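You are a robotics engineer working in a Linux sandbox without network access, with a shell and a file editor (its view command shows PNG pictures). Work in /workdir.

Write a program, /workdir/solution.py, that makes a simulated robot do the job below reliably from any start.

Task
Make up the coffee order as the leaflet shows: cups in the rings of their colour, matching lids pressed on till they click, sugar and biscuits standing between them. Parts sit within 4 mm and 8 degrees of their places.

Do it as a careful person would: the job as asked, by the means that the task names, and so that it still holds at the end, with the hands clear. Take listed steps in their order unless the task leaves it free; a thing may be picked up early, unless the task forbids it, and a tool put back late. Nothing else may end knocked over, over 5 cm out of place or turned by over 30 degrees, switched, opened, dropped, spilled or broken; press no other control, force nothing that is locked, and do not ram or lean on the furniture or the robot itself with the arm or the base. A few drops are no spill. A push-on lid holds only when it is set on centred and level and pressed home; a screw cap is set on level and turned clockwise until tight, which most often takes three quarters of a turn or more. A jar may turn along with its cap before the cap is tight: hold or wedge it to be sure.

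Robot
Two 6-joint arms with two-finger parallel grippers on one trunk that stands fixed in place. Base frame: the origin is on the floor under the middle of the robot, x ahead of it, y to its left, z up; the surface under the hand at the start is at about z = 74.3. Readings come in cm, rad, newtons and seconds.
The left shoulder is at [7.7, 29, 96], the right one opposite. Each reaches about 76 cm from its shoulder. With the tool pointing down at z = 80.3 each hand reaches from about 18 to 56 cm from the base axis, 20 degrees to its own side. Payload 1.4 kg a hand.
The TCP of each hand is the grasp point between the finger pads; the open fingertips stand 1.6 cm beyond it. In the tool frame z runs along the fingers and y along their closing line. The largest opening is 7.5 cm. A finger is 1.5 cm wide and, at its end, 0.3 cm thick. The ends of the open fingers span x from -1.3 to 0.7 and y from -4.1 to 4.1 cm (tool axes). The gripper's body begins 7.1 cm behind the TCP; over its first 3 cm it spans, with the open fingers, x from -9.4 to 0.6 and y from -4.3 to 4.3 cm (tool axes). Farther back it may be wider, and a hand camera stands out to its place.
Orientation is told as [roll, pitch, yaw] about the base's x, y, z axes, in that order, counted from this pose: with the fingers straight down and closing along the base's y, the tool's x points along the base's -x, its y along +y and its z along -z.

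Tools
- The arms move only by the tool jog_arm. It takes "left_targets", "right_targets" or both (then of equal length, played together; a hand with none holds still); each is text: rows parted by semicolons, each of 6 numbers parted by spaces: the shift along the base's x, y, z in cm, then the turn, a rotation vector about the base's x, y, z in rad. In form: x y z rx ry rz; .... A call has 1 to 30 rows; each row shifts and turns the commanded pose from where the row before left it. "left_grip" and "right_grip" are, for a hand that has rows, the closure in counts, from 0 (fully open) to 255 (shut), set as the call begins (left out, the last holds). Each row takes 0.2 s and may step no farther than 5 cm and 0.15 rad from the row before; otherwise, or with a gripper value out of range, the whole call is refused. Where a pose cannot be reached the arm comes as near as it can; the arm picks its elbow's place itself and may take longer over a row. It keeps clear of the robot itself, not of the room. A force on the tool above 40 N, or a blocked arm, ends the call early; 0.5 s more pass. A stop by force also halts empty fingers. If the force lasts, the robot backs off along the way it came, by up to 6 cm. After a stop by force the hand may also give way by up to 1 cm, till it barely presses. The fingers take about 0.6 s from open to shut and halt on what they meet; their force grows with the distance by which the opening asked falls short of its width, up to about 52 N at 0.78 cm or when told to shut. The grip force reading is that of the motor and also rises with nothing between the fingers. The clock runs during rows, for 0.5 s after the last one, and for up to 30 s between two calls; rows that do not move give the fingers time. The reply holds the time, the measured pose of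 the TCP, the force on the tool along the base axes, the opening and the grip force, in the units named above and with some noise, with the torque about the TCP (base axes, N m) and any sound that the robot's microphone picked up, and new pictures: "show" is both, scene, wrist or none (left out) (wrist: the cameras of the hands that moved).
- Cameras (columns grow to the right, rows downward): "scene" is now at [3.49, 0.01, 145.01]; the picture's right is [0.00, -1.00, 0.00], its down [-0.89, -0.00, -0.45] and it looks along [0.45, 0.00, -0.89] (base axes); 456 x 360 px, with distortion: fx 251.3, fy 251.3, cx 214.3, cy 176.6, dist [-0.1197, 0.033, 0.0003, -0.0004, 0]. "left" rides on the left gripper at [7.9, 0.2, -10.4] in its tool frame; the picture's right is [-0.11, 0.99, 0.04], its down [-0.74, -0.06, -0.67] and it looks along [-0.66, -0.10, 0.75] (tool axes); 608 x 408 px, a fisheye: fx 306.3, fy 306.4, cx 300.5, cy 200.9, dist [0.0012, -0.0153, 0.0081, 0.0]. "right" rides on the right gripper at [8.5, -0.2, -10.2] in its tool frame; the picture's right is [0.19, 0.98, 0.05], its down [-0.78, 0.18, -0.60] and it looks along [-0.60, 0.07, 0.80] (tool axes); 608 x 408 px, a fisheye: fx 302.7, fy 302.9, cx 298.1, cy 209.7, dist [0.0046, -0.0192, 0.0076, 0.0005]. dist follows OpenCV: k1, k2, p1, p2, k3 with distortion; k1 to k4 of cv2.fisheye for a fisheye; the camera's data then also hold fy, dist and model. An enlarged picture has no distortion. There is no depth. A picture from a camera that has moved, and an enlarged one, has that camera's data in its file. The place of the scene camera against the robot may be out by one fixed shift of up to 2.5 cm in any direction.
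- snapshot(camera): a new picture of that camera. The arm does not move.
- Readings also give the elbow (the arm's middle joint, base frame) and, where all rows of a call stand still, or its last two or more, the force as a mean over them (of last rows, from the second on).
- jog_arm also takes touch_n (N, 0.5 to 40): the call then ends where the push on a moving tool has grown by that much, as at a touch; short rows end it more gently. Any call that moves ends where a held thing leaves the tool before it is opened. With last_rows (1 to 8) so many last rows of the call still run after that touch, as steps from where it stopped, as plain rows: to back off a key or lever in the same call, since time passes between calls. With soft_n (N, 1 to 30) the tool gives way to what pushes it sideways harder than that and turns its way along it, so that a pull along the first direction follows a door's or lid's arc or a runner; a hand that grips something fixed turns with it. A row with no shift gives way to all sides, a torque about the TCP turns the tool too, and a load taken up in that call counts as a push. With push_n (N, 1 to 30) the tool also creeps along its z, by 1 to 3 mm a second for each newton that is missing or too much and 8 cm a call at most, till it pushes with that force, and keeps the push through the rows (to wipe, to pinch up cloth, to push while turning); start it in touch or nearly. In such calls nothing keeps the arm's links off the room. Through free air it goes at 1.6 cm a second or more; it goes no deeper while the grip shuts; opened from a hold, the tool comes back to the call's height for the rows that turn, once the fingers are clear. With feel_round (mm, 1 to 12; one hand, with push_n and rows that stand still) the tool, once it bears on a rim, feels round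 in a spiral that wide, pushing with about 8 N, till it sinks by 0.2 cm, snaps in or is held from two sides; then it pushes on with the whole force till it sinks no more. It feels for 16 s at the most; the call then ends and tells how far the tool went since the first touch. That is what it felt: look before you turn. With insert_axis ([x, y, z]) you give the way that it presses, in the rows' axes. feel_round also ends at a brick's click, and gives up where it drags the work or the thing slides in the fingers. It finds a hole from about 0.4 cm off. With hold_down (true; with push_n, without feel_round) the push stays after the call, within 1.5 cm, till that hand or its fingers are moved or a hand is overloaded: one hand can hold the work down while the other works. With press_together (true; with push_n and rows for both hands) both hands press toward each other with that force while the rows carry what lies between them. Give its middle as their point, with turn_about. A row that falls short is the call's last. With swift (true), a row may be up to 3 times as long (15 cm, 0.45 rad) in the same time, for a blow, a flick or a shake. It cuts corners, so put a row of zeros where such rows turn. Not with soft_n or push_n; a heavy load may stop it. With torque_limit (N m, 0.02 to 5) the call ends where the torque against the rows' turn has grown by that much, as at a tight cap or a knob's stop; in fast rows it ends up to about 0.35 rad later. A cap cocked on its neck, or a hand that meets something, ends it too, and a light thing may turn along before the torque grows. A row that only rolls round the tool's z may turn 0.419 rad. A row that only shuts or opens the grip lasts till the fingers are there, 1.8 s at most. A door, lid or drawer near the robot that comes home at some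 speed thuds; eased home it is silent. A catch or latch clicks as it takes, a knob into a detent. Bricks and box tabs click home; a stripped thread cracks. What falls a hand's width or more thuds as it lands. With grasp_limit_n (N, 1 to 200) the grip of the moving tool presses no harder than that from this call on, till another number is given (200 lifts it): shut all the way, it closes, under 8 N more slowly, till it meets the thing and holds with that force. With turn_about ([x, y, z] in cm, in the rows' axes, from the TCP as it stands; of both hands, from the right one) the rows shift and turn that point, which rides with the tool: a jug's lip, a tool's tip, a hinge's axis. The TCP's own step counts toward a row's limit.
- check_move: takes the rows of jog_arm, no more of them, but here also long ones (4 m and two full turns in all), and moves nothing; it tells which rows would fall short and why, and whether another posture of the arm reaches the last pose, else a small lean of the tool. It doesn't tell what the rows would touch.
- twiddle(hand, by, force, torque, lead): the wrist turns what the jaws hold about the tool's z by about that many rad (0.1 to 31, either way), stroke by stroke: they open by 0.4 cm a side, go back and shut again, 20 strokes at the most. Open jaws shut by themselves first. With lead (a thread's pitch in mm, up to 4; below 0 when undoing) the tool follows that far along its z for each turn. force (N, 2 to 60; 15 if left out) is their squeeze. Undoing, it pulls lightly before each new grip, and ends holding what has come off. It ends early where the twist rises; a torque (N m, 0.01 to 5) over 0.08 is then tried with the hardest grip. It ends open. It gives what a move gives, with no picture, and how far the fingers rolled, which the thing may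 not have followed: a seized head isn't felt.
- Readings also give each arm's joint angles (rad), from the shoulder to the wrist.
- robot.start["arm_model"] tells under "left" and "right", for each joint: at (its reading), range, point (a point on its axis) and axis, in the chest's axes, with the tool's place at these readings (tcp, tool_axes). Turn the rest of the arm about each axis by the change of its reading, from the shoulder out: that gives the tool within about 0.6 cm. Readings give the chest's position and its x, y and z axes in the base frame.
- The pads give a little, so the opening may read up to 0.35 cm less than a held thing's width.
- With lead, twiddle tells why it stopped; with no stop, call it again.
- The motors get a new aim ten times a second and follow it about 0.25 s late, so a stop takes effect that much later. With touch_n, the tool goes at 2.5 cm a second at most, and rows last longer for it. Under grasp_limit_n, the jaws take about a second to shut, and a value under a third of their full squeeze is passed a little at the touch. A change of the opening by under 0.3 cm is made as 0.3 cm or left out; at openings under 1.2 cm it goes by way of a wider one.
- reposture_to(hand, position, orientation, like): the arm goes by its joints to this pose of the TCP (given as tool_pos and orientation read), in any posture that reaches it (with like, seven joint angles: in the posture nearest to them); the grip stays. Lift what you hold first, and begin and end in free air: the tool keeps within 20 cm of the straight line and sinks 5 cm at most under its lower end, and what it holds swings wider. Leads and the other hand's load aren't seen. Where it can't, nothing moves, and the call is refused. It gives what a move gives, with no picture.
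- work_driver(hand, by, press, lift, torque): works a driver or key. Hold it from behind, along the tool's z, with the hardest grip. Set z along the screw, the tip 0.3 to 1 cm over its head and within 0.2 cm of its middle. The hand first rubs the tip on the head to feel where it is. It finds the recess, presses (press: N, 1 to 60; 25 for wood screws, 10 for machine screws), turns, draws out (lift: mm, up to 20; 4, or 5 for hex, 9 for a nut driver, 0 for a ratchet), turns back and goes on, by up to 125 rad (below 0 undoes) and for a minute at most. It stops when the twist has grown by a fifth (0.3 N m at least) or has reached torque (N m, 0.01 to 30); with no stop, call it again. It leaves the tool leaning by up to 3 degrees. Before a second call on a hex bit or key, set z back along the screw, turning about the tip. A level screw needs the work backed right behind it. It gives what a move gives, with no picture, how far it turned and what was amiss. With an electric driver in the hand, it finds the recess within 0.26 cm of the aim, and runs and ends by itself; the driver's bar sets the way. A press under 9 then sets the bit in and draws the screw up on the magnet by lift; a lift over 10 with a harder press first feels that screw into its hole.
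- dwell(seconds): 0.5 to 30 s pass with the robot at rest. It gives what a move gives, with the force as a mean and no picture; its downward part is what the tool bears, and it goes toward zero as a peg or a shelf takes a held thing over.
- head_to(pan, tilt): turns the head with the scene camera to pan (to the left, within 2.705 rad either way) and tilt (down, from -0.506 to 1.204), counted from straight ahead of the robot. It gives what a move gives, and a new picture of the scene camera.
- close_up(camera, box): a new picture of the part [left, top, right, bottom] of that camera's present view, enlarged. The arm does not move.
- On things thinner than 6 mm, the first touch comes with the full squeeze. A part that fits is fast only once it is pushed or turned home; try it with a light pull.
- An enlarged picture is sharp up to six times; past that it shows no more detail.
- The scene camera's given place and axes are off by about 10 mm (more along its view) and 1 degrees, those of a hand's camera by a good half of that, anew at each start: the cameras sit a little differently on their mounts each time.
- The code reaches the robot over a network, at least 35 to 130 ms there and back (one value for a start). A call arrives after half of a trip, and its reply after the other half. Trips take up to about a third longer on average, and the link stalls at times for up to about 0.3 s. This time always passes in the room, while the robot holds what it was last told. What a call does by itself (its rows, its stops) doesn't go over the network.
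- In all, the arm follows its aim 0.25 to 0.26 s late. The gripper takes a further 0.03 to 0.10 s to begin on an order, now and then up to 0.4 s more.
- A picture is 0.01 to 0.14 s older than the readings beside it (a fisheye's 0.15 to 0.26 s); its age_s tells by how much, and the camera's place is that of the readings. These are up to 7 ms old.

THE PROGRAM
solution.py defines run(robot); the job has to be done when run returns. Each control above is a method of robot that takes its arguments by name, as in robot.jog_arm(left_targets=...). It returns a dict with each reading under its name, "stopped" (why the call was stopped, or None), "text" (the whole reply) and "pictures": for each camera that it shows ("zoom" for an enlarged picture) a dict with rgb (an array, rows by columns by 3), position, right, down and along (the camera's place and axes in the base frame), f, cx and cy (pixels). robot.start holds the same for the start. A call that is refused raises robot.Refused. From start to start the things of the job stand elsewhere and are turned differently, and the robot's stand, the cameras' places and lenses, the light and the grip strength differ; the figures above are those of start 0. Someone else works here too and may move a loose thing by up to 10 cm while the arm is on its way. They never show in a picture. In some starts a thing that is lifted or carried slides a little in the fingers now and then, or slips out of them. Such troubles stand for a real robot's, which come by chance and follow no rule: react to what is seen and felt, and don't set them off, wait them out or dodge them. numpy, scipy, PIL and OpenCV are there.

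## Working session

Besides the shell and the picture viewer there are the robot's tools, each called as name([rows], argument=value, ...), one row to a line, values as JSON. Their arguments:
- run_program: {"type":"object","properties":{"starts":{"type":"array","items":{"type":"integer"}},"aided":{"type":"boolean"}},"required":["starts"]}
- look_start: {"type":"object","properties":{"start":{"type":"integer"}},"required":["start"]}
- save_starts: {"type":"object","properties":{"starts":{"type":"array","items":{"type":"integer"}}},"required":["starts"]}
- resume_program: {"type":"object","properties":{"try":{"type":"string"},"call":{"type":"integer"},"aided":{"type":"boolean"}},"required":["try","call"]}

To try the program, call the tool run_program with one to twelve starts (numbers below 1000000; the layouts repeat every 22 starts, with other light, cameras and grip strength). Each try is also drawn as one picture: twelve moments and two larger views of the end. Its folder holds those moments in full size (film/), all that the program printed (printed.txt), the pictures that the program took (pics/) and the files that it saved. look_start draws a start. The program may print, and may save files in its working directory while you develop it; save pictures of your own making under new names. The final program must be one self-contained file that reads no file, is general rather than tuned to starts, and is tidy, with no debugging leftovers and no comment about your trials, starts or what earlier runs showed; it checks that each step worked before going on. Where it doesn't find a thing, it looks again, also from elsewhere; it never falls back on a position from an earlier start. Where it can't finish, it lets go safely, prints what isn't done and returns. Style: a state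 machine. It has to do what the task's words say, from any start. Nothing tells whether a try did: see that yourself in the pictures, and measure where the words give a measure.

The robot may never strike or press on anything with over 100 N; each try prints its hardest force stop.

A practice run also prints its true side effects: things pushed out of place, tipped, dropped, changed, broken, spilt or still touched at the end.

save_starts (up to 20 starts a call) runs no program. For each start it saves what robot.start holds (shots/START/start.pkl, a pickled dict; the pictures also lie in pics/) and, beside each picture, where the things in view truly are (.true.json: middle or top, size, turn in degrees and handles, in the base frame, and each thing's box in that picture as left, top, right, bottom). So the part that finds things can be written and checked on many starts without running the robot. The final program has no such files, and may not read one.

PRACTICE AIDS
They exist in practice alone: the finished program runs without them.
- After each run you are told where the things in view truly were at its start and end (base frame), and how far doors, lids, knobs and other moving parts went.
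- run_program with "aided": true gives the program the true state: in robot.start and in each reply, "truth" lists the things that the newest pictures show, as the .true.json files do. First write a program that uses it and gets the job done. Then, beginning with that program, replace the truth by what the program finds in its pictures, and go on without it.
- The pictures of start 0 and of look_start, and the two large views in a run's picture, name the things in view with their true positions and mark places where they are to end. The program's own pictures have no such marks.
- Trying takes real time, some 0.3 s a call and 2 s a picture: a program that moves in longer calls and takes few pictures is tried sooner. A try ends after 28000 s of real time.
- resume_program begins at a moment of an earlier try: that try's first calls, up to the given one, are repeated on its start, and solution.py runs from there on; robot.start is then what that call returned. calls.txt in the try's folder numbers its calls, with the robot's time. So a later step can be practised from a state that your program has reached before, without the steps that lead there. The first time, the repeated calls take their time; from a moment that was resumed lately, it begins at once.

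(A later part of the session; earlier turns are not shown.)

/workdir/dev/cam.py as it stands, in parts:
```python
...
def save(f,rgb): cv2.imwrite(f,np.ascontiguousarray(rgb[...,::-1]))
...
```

```bash
cd /workdir && cut -c1-150 runs/036_start532/calls.txt | sed -n '1,12p'; echo ...; grep -c . runs/036_start532/calls.txt; ls runs/036_start532/pics | grep png | tr '\n' ' ' | cut -c1-6000
```

```text
1 3.4 s jog_arm
2 7.4 s jog_arm
3 8.6 s head_to
4 9.8 s close_up
5 12.8 s jog_arm
6 16.3 s jog_arm
7 16.4 s close_up
8 16.8 s snapshot
9 19.6 s jog_arm
10 21.9 s jog_arm
11 22.0 s snapshot
12 24.7 s jog_arm
...
785
000_left.png 000_right.png 000_scene.png 004_scene.png 005_zoom.png 009_zoom.png 010_left.png 014_left.png 016_left.png 019_left.png 021_left.png 024_left.png 026_left.png 032_zoom.png 033_right.png 035_right.png 038_right.png 040_right.png 043_right.png 046_right.png 048_right.png 052_scene.png 053_zoom.png 054_zoom.png 055_zoom.png 059_zoom.png 061_zoom.png 064_zoom.png 074_zoom.png 077_zoom.png 079_right.png 081_right.png 084_right.png 086_right.png 088_right.png 090_right.png 101_right.png 102_zoom.png 106_zoom.png 107_zoom.png 108_zoom.png 112_zoom.png 114_zoom.png 116_zoom.png 126_zoom.png 128_zoom.png 131_left.png 133_left.png 135_left.png 137_left.png 139_left.png 141_left.png 154_left.png 155_zoom.png 158_zoom.png 159_zoom.png 160_zoom.png 164_zoom.png 166_zoom.png 168_zoom.png 177_zoom.png 179_zoom.png 182_left.png 184_left.png 186_left.png 188_left.png 190_left.png 192_left.png 208_left.png 209_zoom.png 212_zoom.png 213_zoom.png 214_zoom.png 218_zoom.png 220_zoom.png 222_zoom.png 231_zoom.png 233_zoom.png 235_left.png 237_left.png 239_left.png 241_left.png 243_left.png 246_left.png 260_left.png 261_zoom.png 264_zoom.png 265_zoom.png 266_zoom.png 269_zoom.png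 272_zoom.png 274_zoom.png 281_zoom.png 283_zoom.png 286_right.png 288_right.png 290_right.png 292_right.png 308_right.png 311_zoom.png 312_zoom.png 313_zoom.png 318_zoom.png 323_zoom.png 324_zoom.png 325_zoom.png 329_zoom.png 331_zoom.png 333_zoom.png 340_zoom.png 342_zoom.png 344_left.png 347_left.png 349_left.png 351_left.png 368_left.png 371_zoom.png 372_zoom.png 373_zoom.png 376_zoom.png 378_zoom.png 380_zoom.png 388_zoom.png 390_zoom.png 392_left.png 394_left.png 396_left.png 398_left.png 413_left.png 416_zoom.png 417_zoom.png 418_zoom.png 420_left.png 422_left.png 424_left.png 427_left.png 430_right.png 432_right.png 434_right.png 436_right.png 441_zoom.png 445_zoom.png 446_zoom.png 447_zoom.png 449_left.png 451_left.png 453_left.png 455_left.png 459_right.png 461_right.png 463_right.png 465_right.png 467_zoom.png 470_zoom.png 473_zoom.png 476_zoom.png 478_zoom.png 481_zoom.png 484_zoom.png 486_zoom.png 489_zoom.png 492_zoom.png 495_zoom.png 498_zoom.png 501_zoom.png 502_zoom.png 503_zoom.png 505_left.png 508_left.png 510_left.png 512_left.png 515_right.png 517_right.png 519_right.png 521_right.png 523_zoom.png 527_zoom.png 530_zoom.png 532_zoom.png 534_zoom.png 538_zoom.png 540_zoom.png 542_zoom.png 545_zoom.png 548_zoom.png 551_zoom.png 554_zoom.png 557_zoom.png 558_zoom.png 559_zoom.png 562_zoom.png 564_zoom.png 566_zoom.png 575_zoom.png 579_zoom.png 580_left.png 581_zoom.png 582_zoom.png 584_left.png 586_left.png 588_left.png 590_left.png 591_zoom.png 592_zoom.png 593_left.png 594_zoom.png 595_zoom.png 597_zoom.png 598_zoom.png 600_zoom.png 601_zoom.png 603_zoom.png 604_zoom.png 606_zoom.png 607_zoom.png 609_zoom.png 610_zoom.png 612_zoom.png 613_zoom.png 615_zoom.png 616_zoom.png 618_zoom.png 619_zoom.png 621_zoom.png 622_zoom.png 624_zoom.png 625_zoom.png 627_zoom.png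 628_zoom.png 635_left.png 636_zoom.png 637_zoom.png 642_zoom.png 643_zoom.png 644_zoom.png 647_zoom.png 649_zoom.png 651_zoom.png 659_zoom.png 662_zoom.png 663_right.png 664_zoom.png 665_zoom.png 667_right.png 669_right.png 671_right.png 673_right.png 675_zoom.png 676_zoom.png 677_right.png 678_zoom.png 679_zoom.png 681_zoom.png 682_zoom.png 684_zoom.png 685_zoom.png 687_zoom.png 688_zoom.png 690_zoom.png 691_zoom.png 693_zoom.png 694_zoom.png 696_zoom.png 697_zoom.png 699_zoom.png 700_zoom.png 702_zoom.png 703_zoom.png 705_zoom.png 706_zoom.png 708_zoom.png 709_zoom.png 711_zoom.png 712_zoom.png 714_zoom.png 715_zoom.png 717_zoom.png 718_zoom.png 724_right.png 725_zoom.png 726_zoom.png 730_zoom.png 731_zoom.png 732_zoom.png 735_zoom.png 737_zoom.png 739_zoom.png 749_zoom.png 752_zoom.png 753_left.png 754_zoom.png 755_zoom.png 757_left.png 759_left.png 761_left.png 763_left.png 764_zoom.png 765_zoom.png 767_left.png 769_left.png 780_left.png 781_zoom.png 782_zoom.png 786_zoom.png 787_zoom.png 788_zoom.png 792_zoom.png 794_zoom.png 796_zoom.png 805_zoom.png 808_zoom.png 809_right.png 810_zoom.png 811_zoom.png 813_right.png 815_right.png 817_right.png 819_right.png 820_zoom.png 821_zoom.png 823_right.png 825_right.png 834_right.png 835_zoom.png 836_zoom.png 841_zoom.png 842_zoom.png 843_zoom.png 844_zoom.png 
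```

```bash
cd /workdir/dev && python - <<'E'
from PIL import Image
n=['430_right','432_right','434_right','436_right']
im=[Image.open(f'../runs/036_start532/pics/{k}.png') for k in n]
W,H=im[0].size
m=Image.new('RGB',(2*W,2*H))
for i,a in enumerate(im): m.paste(a,((i%2)*W,(i//2)*H))
m.save('v/a.png')
E
cat ../parts/1_base.py ../parts/2_shapes.py
```

```text
"""Make up the coffee order: cups, lids, sugar sticks and biscuits go into the carrier.

Every thing is found by fitting its outline to the edges in a picture. The arms and the
cameras are first calibrated against the pattern on the carrier; from then on all poses
are 4 x 4 matrices in that calibrated frame. Lengths are in cm and angles in rad.
"""
import copy
import itertools
from collections import Counter
from dataclasses import dataclass, replace
from enum import Enum, auto

import cv2
import numpy as np
from numpy.linalg import inv, norm
from scipy.optimize import least_squares
from scipy.spatial import ConvexHull
from scipy.spatial.transform import Rotation

DEG = np.pi / 180
UP = np.array([0.0, 0.0, 1.0])
FINGERS_DOWN = np.diag([-1.0, 1.0, -1.0])


# ---------------------------------------------------------------- poses

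def frame(rotation=np.eye(3), position=(0, 0, 0)):
    pose = np.eye(4)
    pose[:3, :3], pose[:3, 3] = rotation, position
    return pose


def turn(vector):
    return cv2.Rodrigues(np.array(vector, float))[0]


def upright(position, yaw=0.0):
    return frame(turn(yaw * UP), position)


def nudged(pose, step):
    """The pose shifted by step[:3] and turned about its own origin by step[3:]."""
    return frame(turn(step[3:]) @ pose[:3, :3], pose[:3, 3] + step[:3])


def shifted(pose, shift):
    return frame(pose[:3, :3], pose[:3, 3] + shift)


def gap(goal, pose):
    """The step that takes pose to goal."""
    rotation = Rotation.from_matrix(goal[:3, :3] @ pose[:3, :3].T)
    return np.r_[goal[:3, 3] - pose[:3, 3], rotation.as_rotvec()]


def put(pose, points):
    return np.asarray(points, float) @ pose[:3, :3].T + pose[:3, 3]


def unit(vectors):
    return vectors / np.maximum(norm(vectors, axis=-1, keepdims=True), 1e-12)


def bearing(vector):
    return np.arctan2(vector[1], vector[0])


def yaw_of(pose):
    return bearing(pose[:, 0])


def tilt_of(pose):
    return np.arccos(np.clip(pose[2, 2], -1, 1))


def wrapped(angle, period=2 * np.pi):
    return (angle + period / 2) % period - period / 2


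def tool_axes(heading, lean, roll=0.0):
    """The fingers point down, leaning toward the heading, and close across it."""
    return turn([0, 0, heading]) @ turn([0, -lean, 0]) @ turn([roll, 0, 0]) @ FINGERS_DOWN


def lattice(xs, ys, zs):
    return np.array(list(itertools.product(xs, ys, zs)), float)


# ---------------------------------------------------------------- pictures

class View:
    """A picture with its lens and the pose of its camera."""

    def __init__(self, picture):
        self.rgb = cv2.GaussianBlur(np.asarray(picture["rgb"], np.float32), (0, 0), 0.7)
        self.size = np.array(self.rgb.shape[1::-1])
        axes = np.array([picture["right"], picture["down"], picture["along"]]).T
        self.told = self.pose = frame(Rotation.from_matrix(axes).as_matrix(), picture["position"])
        self.focal = np.array([picture["f"], picture.get("fy", picture["f"])])
        self.centre = np.array([picture["cx"], picture["cy"]])
        self.fisheye = picture.get("model") == "fisheye"
        self.dist = picture.get("dist", np.zeros(4))
        self.gradients = {}

    def shifted(self, shift):
        view = copy.copy(self)
        view.pose = shifted(self.pose, shift)
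        return view

    def minus(self, other):
        view = copy.copy(self)
        view.rgb, view.gradients = self.rgb - other.rgb, {}
        return view

    def ray(self, pixel):
        """The direction in which a pixel of an enlarged picture looks."""
        return self.pose[:3, :3] @ unit(np.r_[(pixel - self.centre) / self.focal, 1])

    def project(self, points):
        local = (np.asarray(points, float) - self.pose[:3, 3]) @ self.pose[:3, :3]
        k = self.dist
        if self.fisheye:
            radius = norm(local[..., :2], axis=-1, keepdims=True) + 1e-9
            angle = np.arctan2(radius, local[..., 2:])
            flat = local[..., :2] / radius * angle * np.polyval([*k[3::-1], 1], angle ** 2)
        else:
            flat = local[..., :2] / np.maximum(local[..., 2:], 0.1)
            if k[0]:
                flat = flat * np.polyval([k[1], k[0], 1], (flat ** 2).sum(axis=-1, keepdims=True))
        return flat * self.focal + self.centre

    def shows(self, pixels, border=3):
        return np.all((pixels > border) & (pixels < self.size - 1 - border), axis=-1)

    def pixels_per_cm(self, point):
        return self.focal[0] / norm(point - self.pose[:3, 3], axis=-1)

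    def sample(self, pixels, image=None):
        """Values of the picture, or of an image like it, at a 2-D array of pixels."""
        image = self.rgb if image is None else image
        return cv2.remap(image, pixels.astype(np.float32), None, cv2.INTER_LINEAR,
                         borderMode=cv2.BORDER_REPLICATE)

    def gradient(self, blur):
        """Colour steps across columns and across rows, spread over so many pixels."""
        blur = max(1, round(blur))
        if blur not in self.gradients:
            soft = cv2.GaussianBlur(self.rgb, (0, 0), blur)
            self.gradients[blur] = [np.gradient(soft, axis=axis) * 2.5 * blur for axis in (1, 0)]
        return self.gradients[blur]

    def box_round(self, points):
        pixels = self.project(points)
        low = np.clip(pixels.min(axis=0), 0, self.size - 40)
        high = np.clip(pixels.max(axis=0), low + 40, self.size)
        return [float(value) for value in (*low, *high)]


# ---------------------------------------------------------------- shapes

# A tint weighs red, green and blue so that the inside of an outline scores above its outside.
ANY = (0.0, 0.0, 0.0)
DARK = (-0.5, -0.3, -0.2)
LIGHT = (0.1, 0.3, 0.6)
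YELLOW = (0.0, 0.7, -0.7)
RED = (0.7, -0.7, 0.0)
BROWN = (0.7, 0.0, -0.7)

# Sizes of the set at scale 1; the scale itself is measured.
CARRIER_HALF, CARRIER_TOP, CARRIER_FLOOR = (12.2, 9.0), 3.0, 0.4
RING_AT, RING_RADIUS, WELL_RADIUS = (7.8, 4.6), 3.5, 2.7
SLOT_AT, SLOT_HALF = 6.2, (1.625, 0.925)
HOLE_AT, HOLE_RADIUS = 2.1, 0.7
CADDY_HALF, CADDY_TOP, CADDY_FLOOR, POCKET_AT = (5.8, 2.2), 2.6, 0.6, 3.0
CUP_RADIUS, MOUTH_RADIUS, CUP_HEIGHT = 3.12, 2.89, 6.14
LID_RADIUS, LID_SHOULDER, DOME_RADIUS, LID_HEIGHT = 3.33, 0.58, 2.66, 1.59
STICK_RADIUS, STICK_LENGTH = 0.615, 7.4
BISCUIT_HALF, BISCUIT_LENGTH, BISCUIT_BANDS = (1.5, 0.8), 7.2, ((0.11, 0.42), (6.69, 7.09))

SLIM = ("stick", "biscuit")
RESTING_TILTS = {"cup": (0, 82, 180), "lid": (0, 180), "stick": (0, 90), "biscuit": (0, 90)}
PLATE_EDGE = 16.9
OPENING = 7.5
FINGERTIP = 1.6


def circle(radius, z, count=48, centre=(0, 0)):
    angles = np.arange(count) * 2 * np.pi / count
    return np.c_[centre[0] + radius * np.cos(angles), centre[1] + radius * np.sin(angles),
                 np.full(count, z)]


def rectangle(half, z, centre=(0, 0)):
    corners = np.array([(1, 1), (-1, 1), (-1, -1), (1, -1)]) * half + centre
    return np.c_[corners, np.full(4, z)]


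def revolved(profile, count=48):
    return np.vstack([circle(radius, z, count) for radius, z in profile])


def edge_samples(start, end, spacing, face_a, face_b, inside, tint):
    """Rows of: point, direction, normals of the two faces that meet, inner point, tint."""
    count = max(1, round(norm(end - start) / spacing))
    return [(start + (end - start) * (i + 0.5) / count, unit(end - start), face_a, face_b,
             inside, tint) for i in range(count)]


class Solid:
    """A convex part of a thing. With no tint it only hides what lies behind it."""

    def __init__(self, corners, tint=None, spacing=0.4):
        self.corners = corners = np.asarray(corners, float)
        hull = ConvexHull(corners)
        self.planes = np.unique(hull.equations.round(5), axis=0)
        faces, rows = hull.equations[:, :3], []
        for a, neighbours in enumerate(hull.neighbors if tint else []):
            for across, b in enumerate(neighbours):
                if a < b and faces[a] @ faces[b] < 0.99999:
                    start, end = corners[np.delete(hull.simplices[a], across)]
                    rows += edge_samples(start, end, spacing, faces[a], faces[b],
                                         corners.mean(axis=0), tint)
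        self.edges = np.reshape(rows, (-1, 6, 3))

    def crossed(self, eye, points, margin, reach=1.0):
        """Whether the line from the eye to each point meets the solid grown by the margin."""
        room = margin - self.planes[:, :3] @ eye - self.planes[:, 3]
        rate = (points - eye) @ self.planes[:, :3].T + 1e-12
        enter = np.where(rate < 0, room / rate, 0).max(axis=1)
        leave = np.where(rate > 0, room / rate, reach).min(axis=1)
        return enter < np.minimum(leave, reach)

    def distance(self, points):
        return (points @ self.planes[:, :3].T + self.planes[:, 3]).max(axis=-1)


class Shape:
    """Solids, and marks: closed lines that run anticlockwise on a face, each with its tint."""

    def __init__(self, solids, marks=(), looseness=0.035):
        self.solids, self.marks, self.looseness = solids, list(marks), looseness
        self.corners = np.vstack([solid.corners for solid in solids])
        self.middle = (self.corners.min(axis=0) + self.corners.max(axis=0)) / 2
        rows = []
        for line, tint in marks:
            face = unit(np.cross(line[1] - line[0], line[2] - line[1]))
            for start, end in zip(line, np.roll(line, 1, axis=0)):
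                rows += edge_samples(start, end, 0.4, face, np.zeros(3), line.mean(axis=0), tint)
        self.edges = np.reshape(rows, (-1, 6, 3))

    def marked(self, marks):
        return Shape(self.solids, self.marks + marks, self.looseness)

    def outline(self, eye):
        """The edge samples that show from the eye: the silhouette and the marks."""
        def facing(edges):
            faces = np.einsum("nfk,nk->nf", edges[:, 2:4], eye - edges[:, 0]) > 0
            return edges[faces[:, 0] != faces[:, 1]]

        shown = []
        for solid in self.solids:
            edges = facing(solid.edges)
            for other in self.solids:
                if other is not solid:
                    edges = edges[~other.crossed(eye, edges[:, 0], 0.01, reach=2.0)]
            shown.append(edges)
        return np.vstack(shown + [facing(self.edges)])


def carrier_shape():
    marks = []
    for side in (1, -1):
        for end, tint in ((1, LIGHT), (-1, DARK)):
            centre = (end * RING_AT[0], side * RING_AT[1])
            marks.append((circle(RING_RADIUS, CARRIER_TOP, 48, centre), tint))
        marks.append((rectangle(SLOT_HALF, CARRIER_TOP, (0, side * SLOT_AT)), DARK))
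        marks.append((circle(HOLE_RADIUS, CARRIER_TOP, 24, (0, side * HOLE_AT)), DARK))
    block = np.vstack([rectangle(CARRIER_HALF, z) for z in (0, CARRIER_TOP)])
    return Shape([Solid(block, BROWN, 1.2)], marks)


def cup_shape():
    wall = revolved([(2.28, 0), (CUP_RADIUS - 0.1, CUP_HEIGHT - 0.22)])
    rim = revolved([(CUP_RADIUS - 0.08, CUP_HEIGHT - 0.22), (CUP_RADIUS, CUP_HEIGHT - 0.1),
                    (CUP_RADIUS, CUP_HEIGHT)])
    return Shape([Solid(wall, ANY), Solid(rim, ANY)])


def lid_shape(tint):
    skirt = revolved([(LID_RADIUS, 0), (LID_RADIUS - 0.05, LID_SHOULDER)])
    dome = revolved([(DOME_RADIUS + 0.15, LID_SHOULDER), (DOME_RADIUS - 0.12, LID_HEIGHT)])
    return Shape([Solid(skirt, tint), Solid(dome, tint)])


def stick_shape(round_up_to, looseness):
    """A sugar stick. Fingers flatten it for good, so a held one is round only at its foot."""
    profile = [(0.4, 0), (STICK_RADIUS, 0.32), (STICK_RADIUS, round_up_to - 0.32),
               (0.4, round_up_to)]
    solids = [Solid(revolved(profile, 20), YELLOW, 0.2)]
    if round_up_to < STICK_LENGTH:
        solids.append(Solid(revolved([(0.65, round_up_to - 0.4), (0.65, STICK_LENGTH)], 20)))
    return Shape(solids, looseness=looseness)


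def biscuit_shape():
    (x, y), bevel, foot = BISCUIT_HALF, 0.15, BISCUIT_BANDS[0][1]
    body = [rectangle(half, z) for half in ((x, y - bevel), (x - bevel, y))
            for z in (foot, BISCUIT_LENGTH - bevel)]
    body.append(rectangle((x - bevel, y - bevel), BISCUIT_LENGTH))
    seam = lattice((-x, x), (-y, y), (0, foot))
    bands = [np.array([(1.3, y, low), (-1.3, y, low), (-1.3, y, high), (1.3, y, high)])
             for low, high in BISCUIT_BANDS]
    return Shape([Solid(np.vstack(body), RED, 0.25), Solid(seam)],
                 [(band * (side, side, 1), LIGHT) for band in bands for side in (1, -1)])


def leaflet_shape():
    """A board that leans back, with the room under it and its brown picture of the carrier."""
    def panel(right, left, low, high):
        return np.array([(0.7 * z, y, z) for y, z in ((right, low), (right, high), (left, high),
                                                      (left, low))])

    board, picture = panel(-21.4, 21.4, 0.2, 25), panel(-19.6, -5.5, 1.4, 9.5)
    return Shape([Solid(np.vstack([board, board * (1, 1, 0)]))],
                 [(board, LIGHT), (picture, BROWN), (picture, DARK)], looseness=0.3)


def plate_shape():
    """The plate on which the arms stand, with the room under it that no hand can enter."""
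    section = [(-20, 85.3), (PLATE_EDGE, 85.3), (PLATE_EDGE, 81), (9, 70), (-20, 70)]
    return Shape([Solid([(x, y, z) for x, z in section for y in (-43.8, 43.8)])])


# Cross-sections of a finger in tool axes: z, x from, x to, thickness.
FINGER = [(FINGERTIP, -0.57, 0.6, 0.285), (-1.0, -2.6, 0.72, 0.66), (-3.6, -5.4, 0.7, 1.7),
          (-5.6, -9.2, 0.6, 2.6)]


def finger_shape(side):
    def section(z, back, front, thickness):
        return lattice((back, front), (0, side * thickness), (z,))
    return Shape([Solid(np.vstack([section(*a), section(*b)])) for a, b in zip(FINGER, FINGER[1:])])


def fingertips_shape():
    """The ends of the two open fingers."""
    solids = []
    for side in (1, -1):
        for i, solid in enumerate(finger_shape(side).solids):
            corners = solid.corners + (0, side * OPENING / 2, 0)
            solids.append(Solid(corners, None if i else DARK, 0.07))
    return Shape(solids)


SHAPES = {
    "carrier": carrier_shape(),
    "black cup": cup_shape(), "white cup": cup_shape(),
    "near cup": cup_shape().marked([(circle(MOUTH_RADIUS, CUP_HEIGHT - 0.03), DARK)]),
    "black lid": lid_shape(DARK), "white lid": lid_shape(ANY),
    "sugar stick": stick_shape(STICK_LENGTH, 0.2), "held stick": stick_shape(3.8, 0.05),
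    "foot of a stick": stick_shape(2.0, 0.03),
    "biscuit": biscuit_shape(),
    "caddy": Shape([Solid(np.vstack([rectangle(CADDY_HALF, z) for z in (0, CADDY_TOP)]), BROWN)]),
    "leaflet": leaflet_shape(),
    "plate": plate_shape(),
    "left finger": finger_shape(1), "right finger": finger_shape(-1),
    "palm": Shape([Solid(lattice((-9.4, 0.6), (-6.5, 6.5), (-8.5, -5.6)))]),
    "fingertips": fingertips_shape(),
}
# A part that has fallen is known by more marks, which tell its top from its foot.
< truncated lines 371-499 >
...strength(colours[:, 4:] - colours[:, :-4], tints)
    before, here, after = strength[:, :-2], strength[:, 1:-1], strength[:, 2:]
    peaks = np.where((here >= before) & (here > after) & (here > 3), here, 0)
    offsets = offsets[3:-3]
    best = (np.sqrt(peaks) * np.exp(-0.5 * (offsets / window) ** 2)).argmax(axis=1)
    at = np.arange(len(pixels)), best
    bend = np.minimum(before[at] - 2 * here[at] + after[at], -1e-6)
    return offsets[best] + np.clip(0.25 * (before[at] - after[at]) / bend, -0.5, 0.5), peaks[at] > 0


def pulls(view, thing, screens, window):
    """A row for each point of the outline: how a step of the thing moves it, how far off its edge
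    lies, how far that was sought and whether it is real. The unit is what counts as a hit."""
    points, pixels, normals, tints = outline(view, thing, screens)
    if not len(points):
        return np.zeros((0, 9))
    per_cm = view.pixels_per_cm(thing.position)
    close = np.hypot(0.9, SHAPES[thing.name].looseness * per_cm)
    reach = np.full(len(points), max(window * per_cm, 2 * close))
    offsets, real = nearest_edges(view, pixels, normals, tints, reach[0])
    slopes = (view.project(points[:, None] + 0.01 * np.eye(3)) - pixels[:, None]) / 0.01
    pull = np.einsum("nak,nk->na", slopes, normals)
    return np.c_[np.c_[pull, np.cross(points - thing.position, pull), offsets, reach] / close, real]


def fit(views, thing, doubt, screens=(), window=0.4):
    """The thing moved onto the edges of one or more views, as far as the doubt about it allows."""
    prior, firmness = thing.pose, inv(doubt)
    for share in (1, 0.7, 0.5, 0.35, 0.25, 0.2):
        rows = np.vstack([pulls(view, thing, screens, share * window) for view in np.ravel(views)])
        if len(rows) < 12:
            return replace(thing, match=0.0, seen=0)
        jacobian, (offsets, reach, real) = rows[:, :6], rows[:, 6:].T
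        step, back = np.zeros(6), gap(prior, thing.pose)
        for spread in (reach, reach / 2, reach / 4, reach / 5):
            weights = real / (1 + ((offsets - jacobian @ step) / spread) ** 2)
            doubt = inv(jacobian.T @ (jacobian * weights[:, None]) + firmness)
            step = doubt @ (jacobian.T @ (weights * offsets) + firmness @ back)
        hits = real * (abs(offsets - jacobian @ step) < 1)
        thing = replace(thing, pose=nudged(thing.pose, step), match=hits.mean(), seen=hits.sum(),
                        doubt=doubt)
    return thing


def worth(found):
    return found.match * np.sqrt(found.seen)


def best_match(fits):
    return max(fits, key=lambda found: found.match)


def peaks_of(scores, spots, apart):
    """The best score with its spot, and the best one that lies apart from that."""
    first = scores.argmax()
    second = np.where(norm(spots - spots[first], axis=1) < apart, -1, scores).argmax()
    return [(scores[i], spots[i]) for i in (first, second)]


def seek(views, thing, radius, doubt, screens=(), axes=np.eye(3), depths=(0,), angles=(0,)):
    """The best fit within the radius along two axes, at depths along and angles about the third."""
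    spacing = max(0.12, radius / 16)
    span = np.arange(-radius, radius + spacing / 2, spacing)
    shifts = lattice(span, span, depths) @ axes.T
    starts = []
    for angle in angles:
        turned = replace(thing, pose=nudged(thing.pose, np.r_[0, 0, 0, angle * axes[:, 2]]))
        scores = sum(sweep(view, turned, shifts, 0.7 * spacing, screens)
                     for view in np.ravel(views))
        starts += [(score, shifted(turned.pose, shift))
                   for score, shift in peaks_of(scores, shifts, 3 * spacing)]
    starts.sort(key=lambda start: -start[0])
    fits = [fit(views, replace(thing, pose=pose), doubt, screens) for _, pose in starts[:3]]
    return max(fits, key=worth)


def scan(view, thing, spots, turns, screens, count):
    """The best fits of the thing at the spots, in one of the turns, with their clearness."""
    spots = spots[view.shows(view.project(spots))]
    if not len(spots):
        return []
    tiles = (spots[:, :2] // 14) @ (1, 100)
    scores = np.zeros((len(turns), len(spots)))
    for (i, rotation), tile in itertools.product(enumerate(turns), np.unique(tiles)):
        near = spots[tiles == tile]
        sample = replace(thing, pose=frame(rotation, near.mean(axis=0)))
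        scores[i, tiles == tile] = sweep(view, sample, near - sample.position, 0.35)
    found, angles = [], np.array([-10, 0, 10] if len(turns) > 1 else [0]) * DEG
    for _ in range(count):
        i, best = np.unravel_index(scores.argmax(), scores.shape)
        scores[:, norm(spots - spots[best], axis=1) < 3] = -1
        candidate = seek(view, replace(thing, pose=frame(turns[i], spots[best])), 0.8,
                         doubts(1, 0.05, 0, 15 * (len(turns) > 1)), screens, angles=angles)
        if candidate.seen > 12:
            found.append((clearness(view, candidate, screens), candidate))
    return found


def fit_loosely(views, thing, doubt, screens):
    """A fit in views of which each may be out by a few mm."""
    thing = fit(views, thing, doubt, screens, window=0.6)
    for _ in range(2):
        each = [seek(view, thing, 0.36, doubts(0.2, 0.2), screens, view.pose[:3, :3])
                for view in views]
        agreed = [view.shifted(thing.position - seen.position) for view, seen in zip(views, each)]
        thing = fit(agreed, thing, doubt, screens, window=0.25)
    return thing


def attitudes(kind, tilts):
    """The axes of a part of this kind at these tilts, turned every way in steps of 15 degrees."""
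    for tilt in np.multiply(tilts, DEG):
        count = 24 if kind == "biscuit" else max(1, round(24 * np.sin(tilt)))
        twists = (0, np.pi / 2) if kind == "biscuit" else (0,)
        for yaw, twist in itertools.product(np.arange(count) * 2 * np.pi / count, twists):
            yield Rotation.from_euler("ZYZ", (yaw, tilt, twist)).as_matrix()


def likeliest(views, choices, count):
    """Of things that each come with the spots where their middle may be, the best placed ones."""
    starts = []
    for thing, spots in choices:
        if len(spots):
            scores = sum(sweep(view, thing, spots - thing.middle(), 0.2) for view in views)
            starts += [(score, thing.centred(spot, thing.pose[:3, :3]))
                       for score, spot in peaks_of(scores, spots, 0.8)]
    return [thing for _, thing in sorted(starts, key=lambda start: -start[0])[:count]]


def resting_fits(views, part, place, things):
    """Fits of the part within 3 cm of the place, at rest on the table or on top of a thing."""
    span = np.arange(-3, 3.1, 0.3)
    levels = [things[0].bottom()] + [thing.top() for thing in things if thing.distance(place) < 4]
    samples = [part.centred(place, axes) for axes in attitudes(part.kind, RESTING_TILTS[part.kind])]
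    samples = [sample.moved(frame(position=(level - sample.bottom()) * UP))
               for sample in samples for level in np.unique(np.round(levels, 1))]
    choices = [(sample, sample.middle() + lattice(span, span, (0,))) for sample in samples]
    return [fit_loosely(views, start, doubts(0.5, 0.01, 0, 10), things)
            for start in likeliest(views, choices, 8)]


def leaning_fits(views, part, place, things, resting):
    """Fits of the part within 3 cm of the place, leaning on one of the things in any way. The
    best of these and of the resting fits are also tried end for end."""
    table, span = things[0].bottom(), np.arange(-3, 3.1, 0.5)
    spots = (*place[:2], table) + lattice(span, span, np.arange(1, 12, 0.5))
    room = np.min([thing.distance(spots) for thing in things], axis=0)
    spots = spots[(room > -0.5) & (room < 4)]
    tilts = range(0, {"lid": 181, "stick": 91}.get(part.kind, 136), 15)
    samples = [part.centred(place, axes) for axes in attitudes(part.kind, tilts)]
    choices = [(sample, spots[spots[:, 2] - place[2] > table - sample.bottom() - 0.5])
               for sample in samples]
    fits = [fit_loosely(views, start, doubts(0.5, 0.5, 10, 10), things)
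            for start in likeliest(views, choices, 14)]
    for found in sorted(fits, key=worth)[-3:] + sorted(resting, key=worth)[-1:]:
        near = found.middle() + 0.4 * lattice(span, span, span)
        fits += [fit_loosely(views, start, doubts(0.5, 0.5, 10, 10), things)
                 for start in likeliest(views, [(found.flipped(), near)], 2)]
    return [found for found in fits if found.bottom() > table - 0.5
            and min(thing.distance(found.corners()).min() for thing in things) < 0.6]


def yellowness(views, stick):
    """How yellow most of the views are along the stick's axis; grey gives 0."""
    axis = stick.world(np.outer(np.linspace(0.1, 0.9, 9), STICK_LENGTH * UP))
    colours = [view.sample(view.project(axis)[None])[0].T for view in views]
    return np.median([np.quantile((g - b) / (g + b + 24), 0.6) for _, g, b in colours])


def locate(views, part, place, things):
    """The part as it has come to rest near the place, after a fall."""
    def belief(found):
        sunk = -min(thing.distance(found.corners()).min() for thing in things)
        return worth(found) * (1.12 if found in resting else 1) * (1 - 0.15 * np.clip(sunk, 0, 1))

    def roundness_of_foot(stick):
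        foot = replace(stick, name="held stick")
        return fit_loosely(views, foot, doubts(0.1, 0.01, 0, 1), things).match

    fallen = replace(part, name=f"fallen {part.name}")
    resting = resting_fits(views, fallen, place, things)
    best = max(resting + leaning_fits(views, fallen, place, things, resting), key=belief)
    if part.kind in SLIM and abs(best.pose[2, 2]) > 0.5:
        best = max(best, best.flipped(), key=lambda either: either.pose[2, 2])
    elif part.kind == "stick":
        best = max(best, best.flipped(), key=roundness_of_foot)
    return replace(best, name=part.name)


def clearness(view, thing, screens=()):
    """How sharply the outline stands out, from 0 to 1; each third of it has to show."""
    points, pixels, normals, tints = outline(view, thing, screens)
    inside, outside = view.sample(np.array([pixels - 1.5 * normals, pixels + 1.5 * normals]))
    strength = np.tanh(edge_strength((outside - inside)[:, None], tints)[:, 0] / 15)
    thirds = [max(part.mean(), 0) for part in np.array_split(strength[points[:, 2].argsort()], 3)]
    share = len(points) / len(SHAPES[thing.name].outline(thing.local(view.pose[:3, 3])))
    return thing.match * np.sqrt(min(thirds) * np.mean(thirds) * share)


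def looks_right(view, thing, screens=()):
    """Whether a cup or lid is as dark as its name says, and its top as plain as it should be."""
    points, pixels, normals, _ = outline(view, thing, screens)
    steps = normals * view.pixels_per_cm(thing.position)
    inside, outside = view.sample(np.array([pixels - 0.3 * steps, pixels + 1.2 * steps])).mean(2)
    shade = np.median(inside[points[:, 2] <= np.quantile(points[:, 2], 0.25)]) / np.median(outside)
    top, black = (CUP_HEIGHT - 0.5, 0.3) if thing.kind == "cup" else (LID_HEIGHT, 0.6)
    disc = thing.world(revolved([(0.6, top), (1.2, top), (1.8, top)], 12))
    for screen in screens:
        disc = disc[~screen.hides(view.pose[:3, 3], disc)]
    if len(disc) < 6 or (shade < black) != ("black" in thing.name):
        return False
    return np.ptp(np.quantile(view.sample(view.project(disc)[None]).mean(2), (0.1, 0.9))) < 50


def print_of(view, stick, screens):
    """The side of the stick that faces the camera, unrolled, as steps of brightness along it."""
    eye, heights = view.pose[:3, 3], np.arange(0.8, 3.3, PRINT_SPACING)
    angles = bearing(stick.local(eye)) + np.arange(-60, 61, 4) * DEG
    z, angle, radius = lattice(heights, angles, (STICK_RADIUS,)).T
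    points = stick.world(np.c_[radius * np.cos(angle), radius * np.sin(angle), z])
    red = view.sample(view.project(points)[None])[0, :, 0]
    red[np.any([screen.hides(eye, points) for screen in screens], axis=0)] = np.nan
    return np.nan_to_num(np.gradient(np.log(red + 20).reshape(len(heights), -1), axis=0))


def print_lag(before, after):
    """By how much the print has moved up the stick between two sets of unrolled pictures."""
    below, above = round(0.18 / PRINT_SPACING), round(0.45 / PRINT_SPACING)
    padded = [np.pad(new, ((below, above), (3, 3))) for new in after]
    scores = sum(cv2.matchTemplate(new, old, cv2.TM_CCORR).max(axis=1)
                 for old, new in zip(before, padded))
    return (scores.argmax() - below) * PRINT_SPACING


def shade_and_warmth(rgb):
    rgb = rgb.astype(np.float32) + 12
    warmth = (rgb[..., 0] - rgb[..., 2]) / (rgb[..., 0] + rgb[..., 2])
    return np.dstack([np.sqrt(rgb.mean(axis=2) / 255), 1.2 * warmth])


def carrier_pattern(yaw, scale, cell):
    """How the empty carrier looks from above, with rows along x and columns along y."""
    span = np.arange(-16, 16.01, cell) / scale
    u, v = np.meshgrid(span, span, indexing="ij")
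    x, y = u * np.cos(yaw) + v * np.sin(yaw), abs(v * np.cos(yaw) - u * np.sin(yaw))
    from_ring = np.hypot(abs(x) - RING_AT[0], y - RING_AT[1])
    rgb = np.full(x.shape + (3,), 150)
    rgb[(abs(x) < CARRIER_HALF[0]) & (y < CARRIER_HALF[1])] = (200, 165, 105)
    rgb[(from_ring < RING_RADIUS) & (x > 0)] = 245
    rgb[(from_ring < RING_RADIUS) & (x < 0)] = 60
    rgb[from_ring < WELL_RADIUS] = (70, 50, 25)
    rgb[np.hypot(x, y - HOLE_AT) < HOLE_RADIUS] = (20, 12, 5)
    rgb[(abs(x) < SLOT_HALF[0]) & (abs(y - SLOT_AT) < SLOT_HALF[1])] = (20, 12, 5)
    return shade_and_warmth(rgb)


def find_carrier(view, guess, radius, yaws, screens=()):
    """The carrier within the radius of the guess, turned from it by about one of the yaws."""
    cell = 0.4
    top, eye = guess.world(CARRIER_TOP * UP), view.pose[:3, 3]
    span = np.arange(-radius - 16, radius + 16.01, cell)
    pixels = view.project(top + lattice(span, span, (0,)).reshape(len(span), -1, 3))
    plan = shade_and_warmth(view.sample(pixels))
    plan[~view.shows(pixels)] = plan.mean(axis=(0, 1))
    starts = []
    for yaw, zoom in itertools.product(yaw_of(guess.pose) + yaws, (0.88, 0.94, 1, 1.06, 1.13)):
        pattern = carrier_pattern(yaw, zoom * guess.scale, cell)
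        scores = cv2.matchTemplate(plan, pattern, cv2.TM_CCOEFF_NORMED)
        _, score, _, (column, row) = cv2.minMaxLoc(scores)
        middle = eye + (top + (row * cell - radius, column * cell - radius, 0) - eye) / zoom
        starts.append((score, upright(middle - guess.scale * CARRIER_TOP * UP, yaw)))
    starts.sort(key=lambda start: -start[0])
    fits = []
    for _, pose in starts[:4]:
        rough = fit(view, replace(guess, pose=pose), doubts(2, 2, 4, 4), screens, window=0.9)
        fits.append(fit(view, rough, doubts(2, 2, 4, 4), screens))
    return max(fits, key=lambda found: found.seen)

Traceback (most recent call last):
  File "<stdin>", line 7, in <module>
FileNotFoundError: [Errno 2] No such file or directory: 'v/a.png'
```

View /workdir/dev/v/a.png

```text
The path /workdir/dev/v/a.png does not exist. Please provide a valid path.
```

```bash
cd /workdir/dev && ls -d ../v; cat dbg.py lg.py t132.py t117.py; cat ../mk.sh; ls ../parts; python - <<'E'
from PIL import Image
n=['430_right','432_right','434_right','436_right']
im=[Image.open(f'../runs/036_start532/pics/{k}.png') for k in n]
W,H=im[0].size
m=Image.new('RGB',(2*W,2*H))
for i,a in enumerate(im): m.paste(a,((i%2)*W,(i//2)*H))
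m.save('../v/a.png')
E
```

```text
../v
import sys,glob,types,pickle,cv2,numpy as np
sys.path[:0]=['/workdir']
from mont import mont
np.set_printoptions(precision=2,suppress=True,linewidth=200)
def source(): return ''.join(open(f).read() for f in sorted(glob.glob('/workdir/parts/*.py')))
def module():
    m=types.ModuleType('S'); sys.modules['S']=m; open('/tmp/S.py','w').write(source()); exec(compile(source(),'/tmp/S.py','exec'),m.__dict__); return m
S=module(); S.SHAPES['robot stand']=S.SHAPES['plate']
def draw(view,things,screens=(),crop=None,size=400,txt=''):
    I=np.clip(view.rgb,0,255).astype(np.uint8)[...,::-1]; A=[S.outline(view,t,screens)[1] for t in things]
    lo=np.zeros(2); w,h=view.size
    if crop and len(np.vstack(A)):
        B=np.vstack([view.project(t.corners()) for t in things]); w=h=(B.max(0)-B.min(0)).max()*crop; lo=(B.min(0)+B.max(0))/2-w/2
    k=size/w; I=cv2.warpAffine(I,np.array([[k,0,-k*lo[0]],[0,k,-k*lo[1]]]),(size,int(h*k)),flags=cv2.INTER_CUBIC)
    for px,col in zip(A,[(0,255,0),(255,0,255),(255,255,0),(0,0,255)]*9):
        for u in (px-lo)*k: cv2.circle(I,(int(u[0]*8),int(u[1]*8)),9,col,-1,cv2.LINE_AA,3)
    cv2.putText(I,txt,(3,14),0,.45,(0,255,255),1,cv2.LINE_AA)
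    return I
def tool(r,h):
    a,b,c=r[h+'_orientation']; return S.frame(S.tool_axes(c,-b,a),r[h+'_tool_pos'])
def tune(name,make,x0,cases,doubt,steps,rounds=4,win=.2):
    """coordinate search of shape parameters; cases: [view,thing,screens]"""
    def cost(x,keep=False):
        make(x); c=0
        for k in cases:
            v,t,sc=k
            f=S.fit(v,t,doubt,sc,window=win)
            if keep: k.append(f) if False else None; res.append(f)
            P,px,n,ti=S.outline(v,f,sc); o,real=S.nearest_edges(v,px,n,ti,.15*v.pixels_per_cm(f.position)); o=o/v.pixels_per_cm(f.position)
            c+=np.mean(np.log1p((np.where(real,o,.15)/.015)**2))
        return c/len(cases)
    x=np.array(x0,float); st=np.array(steps,float)*np.ones(len(x)); best=cost(x)
    for r in range(rounds):
        for i in range(len(x)):
            for sg in (1,-1):
                moved=False
                while True:
                    y=x.copy(); y[i]+=sg*st[i]; c=cost(y)
                    if c<best-1e-4: best,x,moved=c,y,True
                    else: break
                if moved: break
        print(r,'%.3f'%best,np.round(x,3).tolist()); st*=.6
    res=[]; cost(x,True); return x,res
from dbg import *
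import re
NM={'black piccolo cup':'black cup','white piccolo cup':'white cup','black piccolo lid':'black lid','white piccolo lid':'white lid','wrapped biscuit':'biscuit','sugar stick':'sugar stick','sugar caddy':'caddy','cup carrier':'carrier'}
def TH(d): return S.Thing(**d)
def f1(a,n=1): return '['+' '.join('%.*f'%(n,x) for x in a)+']'
class Log:
    def __init__(s,run):
        d=glob.glob('/workdir/runs/%03d_start%s'%tuple(int(x) for x in run.split(':')))[0]; s.dir=d
        s.L,s.V,s.start=pickle.load(open(d+'/log.pkl','rb'))
        s.items=[]
        for i,e in enumerate(s.L):
            if e[0]=='state' and e[2]=='approach': s.items.append(i)
        s.items.append(len(s.L))
    def view(s,e):
        p=s.V[e[1]][1]
        if isinstance(p['rgb'],bytes): p=dict(p,rgb=cv2.imdecode(np.frombuffer(p['rgb'],np.uint8),1))
        v=S.View(p); v.pose=e[2]; return v
    def arm(s,e):
        class F: pass
        R=F(); R.start=s.start; a=S.Arm(S.Link(R),e[3]['arm']); a.errors,a.mount,a.told_mount,_=e[5][a.name=='right']; return a
    def item(s,k): return s.L[s.items[k]:s.items[k+1]] if k>=0 else s.L[:s.items[0]]
    def pic(s,e,crop=1.3,size=330):
        v=s.view(e); res=[TH(t) for c,t in e[5]] if isinstance(e[5],list) else [TH(e[5])]
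        return draw(v,res,[TH(t) for t in e[4]],crop=crop if len(res)==1 and res[0].name!='carrier' else None,size=size,txt='v%d %s %.2f'%(e[1],res[0].name,res[0].match) if res else '')
    def pics(s,ids,cols=4,**k): mont([s.pic(e,**k) for e in s.L if e[0] in('fit','seek','find_carrier') and e[1] in ids],'/workdir/v/a.png',cols)
    def head(s,k):
        e=s.item(k)[0]; p=e[3]; g,r=p['grasp'],p['release']
        hd=lambda t:np.degrees(S.bearing(t[:3,1])-np.pi/2)
        return '#%d call %d %s %s merit %.1f lean %.0f at %s hd %.0f -> %s hd %.0f'%(k,e[1],p['part']['name'],p['arm'],p['merit'],np.degrees(np.arccos(-g[2,2])),f1(g[:2,3]),hd(g),f1(r[:2,3]),hd(r))
    def show(s,k,states=None,calls=True):
        I=s.item(k); a=s.arm(I[0]); h=a.name; print(s.head(k)); on=True; nm=I[0][3]['part']['name']; z0=I[0][4]['pose'][2,3]
        for e in I:
            if e[0]=='state':
                on=states is None and e[2] not in('survey','choose') or states is not None and e[2] in states
                if on: print('--',e[2])
            elif e[0]=='call' and h+'_tool_pos' in e[4]:
                r=e[4]; a.link.readings=r; a.told=a.read_pose(); k_=e[3]
                if not(on and calls): continue
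                rows=np.array([[float(x) for x in q.split()] for q in k_.get(h+'_targets','0 0 0 0 0 0').split(';')]); P=a.pose()[:3,3]
                T=[t for t in r.get('truth',[]) if NM.get(t['name'])==nm]; t=min(T,key=lambda t:S.norm(P[:2]-t['centre'][:2])) if T else None
                ex={x:y for x,y in r.items() if not re.match('left_|right_|chest|head |t$|text|truth|.* joints allow|stops so|stopped in',x) and y is not None}
                print(e[1],f1(rows.sum(0)[:3],2),{x.replace(h+'_',''):y for x,y in k_.items() if 'targets' not in x} or '','->',f1(P-[0,0,z0],2),'F',f1(r[h+'_ft_force'],0),'w%.2f g%.0f'%(r[h+'_gripper_width'],r[h+'_grip_force']),'T'+f1(t['centre'])+str(t.get('tilt','')) if t else '',ex or '')
            elif e[0] in('fit','seek','find_carrier') and on:
                f=TH(e[5]); g=S.gap(f.pose,e[3]['pose'])
                print('     v%d %s m%.2f n%d d%s r%s at %s'%(e[1],f.name,f.match,f.seen,f1(g[:3],2),f1(np.degrees(g[3:])),f1(f.position-[0,0,z0],2)))
    def truth(s,I,j,name,p):
        T=next((e[4]['truth'] for e in I[j::-1] if e[0]=='call' and any(NM.get(t['name'])==name for t in e[4].get('truth',[]))),[])
        T=[t for t in T if NM.get(t['name'])==name]
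        return min(T,key=lambda t:S.norm(p-t['centre'])) if T else None
    def summary(s,all=True):
        for k in range(len(s.items)-1):
            I=s.item(k); st=''.join({'approach':'a','grasp':'g','carry':'c','measure':'m','check':'C','put_back':'P','aim':'A','thread':'T','insert':'I','release':'R','back_off':'B','trace':'t','hand_over':'H','DROP':'!','search':'s','comb':'o'}.get(e[2],'' if e[2] in('survey','choose','finish','review') else '('+e[2]+')') for e in I if e[0]=='state')
            ev=[(e[1],e[4].get('heard') or e[4].get('stopped')[15:60]) for e in I if e[0]=='call' and (e[4].get('stopped') or e[4].get('heard') not in(None,'snap'))]
            if '!' in st: ev=[x for x in ev if x[1]!='thud']
            loc=''
            for j,e in enumerate(I):
                if e[0]=='locate':
                    f=TH(e[5]); t=s.truth(I,j,f.name,f.middle())
                    loc+=' <m%.2f t%.0f %s T%s%s>'%(f.match,np.degrees(S.tilt_of(f.pose)),f1(f.middle(),0),t and f1(t['centre'],0),t and t.get('tilt',''))
            if all or loc or ev or st not in('agcmAIRC','agcmATIRC','agcmAAIRC','agcmAATIRC'):
                p=I[0][3]; print('#%d c%d %s %s m%.1f t%.0f l%.0f>%.0f'%(k,I[0][1],p['part']['name'],p['arm'][0],p['merit'],np.degrees(S.tilt_of(p['part']['pose'])),np.degrees(np.arccos(-p['grasp'][2,2])),np.degrees(np.arccos(-p['release'][2,2]))),st,ev or '',loc)
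    def locpics(s,k,size=300):
        ims=[]
        for e in s.item(k):
            if e[0]=='locate':
                ims+=[draw(s.view((0,n,p)),[TH(e[5])],[TH(t) for t in e[4]],size=size,txt='v%d'%n) for n,p in e[1][-3:]]
        return ims
from lg import *
from t117 import scene_at
from multiprocessing import Pool
def one(d):
    r=d.split('/')[-2].replace('_start',':'); g=Log(r); out=[]
    for k in range(len(g.items)-1):
        e=g.item(k)[0]; p=e[3]
        if 'stick' not in p['part']['name']: continue
        i=g.items[k]; 
        try: sc,views=scene_at(g,i)
        except Exception as x: continue
        sticks=[t for t in sc.seated(sc.carrier) if t.kind=='stick']
        if not sticks: continue
        sc.loose=[TH(t) for t in e[6]]
        arms=[g.arm((0,0,0,dict(arm=n),0,e[5])) for n in('left','right')]
        P=S.Planner(arms,sc.carrier,sc.things()); seats=[s for s in sc.seats if s.kind=='stick' and not s.part]
        pl=P.first_move(S.named(sc.loose,'sugar stick'),seats)
        goal=seats[0].pose(sc.carrier); a=g.arm(e)
        foot=S.put(goal,S.revolved([(.6,2.6),(.6,3.6),(.6,4.6)],12))
        hid=lambda tool:sticks[0].hides((tool@a.camera_in_tool())[:3,3],foot).mean()
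        hd=lambda t:np.degrees(S.bearing(t[:3,1])-np.pi/2); ln=lambda t:np.degrees(np.arccos(-t[2,2]))
        nT=sum(x[0]=='state' and x[2]=='thread' for x in g.item(k))
        out.append('%s #%d T%d old m%.2f hd%.0f l%.0f hid%.2f | new m%.2f hd%.0f l%.0f hid%.2f'%(r,k,nT,p['merit'],hd(p['release']),ln(p['release']),hid(p['release']),pl.merit,hd(pl.release),ln(pl.release),hid(pl.release)))
    return out
if __name__=='__main__':
    with Pool(2) as P:
        for o in P.imap(one,sorted(glob.glob('/workdir/runs/03[23]_start*/log.pkl'))):
            for x in o: print(x,flush=True)
from lg import *
from multiprocessing import Pool
import time
def scene_at(g,i):
    e=g.L[i]; j=max(k for k in range(i) if g.L[k][0]=='state' and g.L[k][2]=='survey')
    E=[x for x in g.L[j:i] if x[0]=='scan' and x[3]['name']=='caddy'][:2]
    sc=S.Scene(TH(e[4]))
    for t in E[0][4][1:]:
        t=TH(t)
        if t.name=='leaflet': sc.fixtures.append(t)
        for s in sc.seats:
            if s.kind==t.kind and S.norm(s.pose(sc.carrier)[:3,3]-t.position)<1: s.part=t.moved(S.inv(sc.carrier.pose))
    return sc,[g.view(x) for x in E]
def one(d):
    r,s=re.match(r'.*/(\d+)_start(\d+)/',d).groups(); g=Log(r+':'+s); out=[]
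    I=[i for i,e in enumerate(g.L) if e[0]=='state' and e[2]=='choose' and g.L[i-1][0]=='scan']
    for i in [I[k] for k in (0,2,9,10) if k<len(I)]:
        if [e for e in g.L[:i] if e[0]=='state'][-1][2]!='survey': continue
        sc,views=scene_at(g,i); t0=time.process_time(); sc.take_stock(views,18,63); old=[TH(t) for t in g.L[i][6]]
        same=lambda a,b:a.name==b.name and S.norm(a.position-b.position)<.7
        d=['+%s%s'%(a.name,f1(a.position[:2])) for a in sc.loose if not any(same(a,b) for b in old)]+['-%s%s'%(a.name,f1(a.position[:2])) for a in old if not any(same(a,b) for b in sc.loose)]
        m=min(t.match for t in sc.loose if t.name=='caddy')
        if d or m<.62: out.append('%s:%s c%d m%.2f %.1fs %s'%(r,s,g.L[i][1],m,time.process_time()-t0,' '.join(d)))
    return out
if __name__=='__main__':
    D=[d for d in sorted(glob.glob('/workdir/runs/0*/log.pkl')) if int(d.split('/')[3][:3]) in map(int,sys.argv[1:])]
    with Pool(2) as P:
        for o in P.imap(one,D): 
            for x in o: print(x,flush=True)
#!/bin/sh
# mk.sh [final|extra.py]
cd /workdir
if [ "$1" = final ]; then cat parts/*.py > solution.py; else cat parts/*.py dev/tail.py $1 > solution.py; fi
python3 -c "import ast;ast.parse(open('solution.py').read())" && wc -l solution.py
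python3 dev/lint.py
1_base.py
2_shapes.py
3_arm.py
4_plan.py
5_scene.py
6_job.py
```

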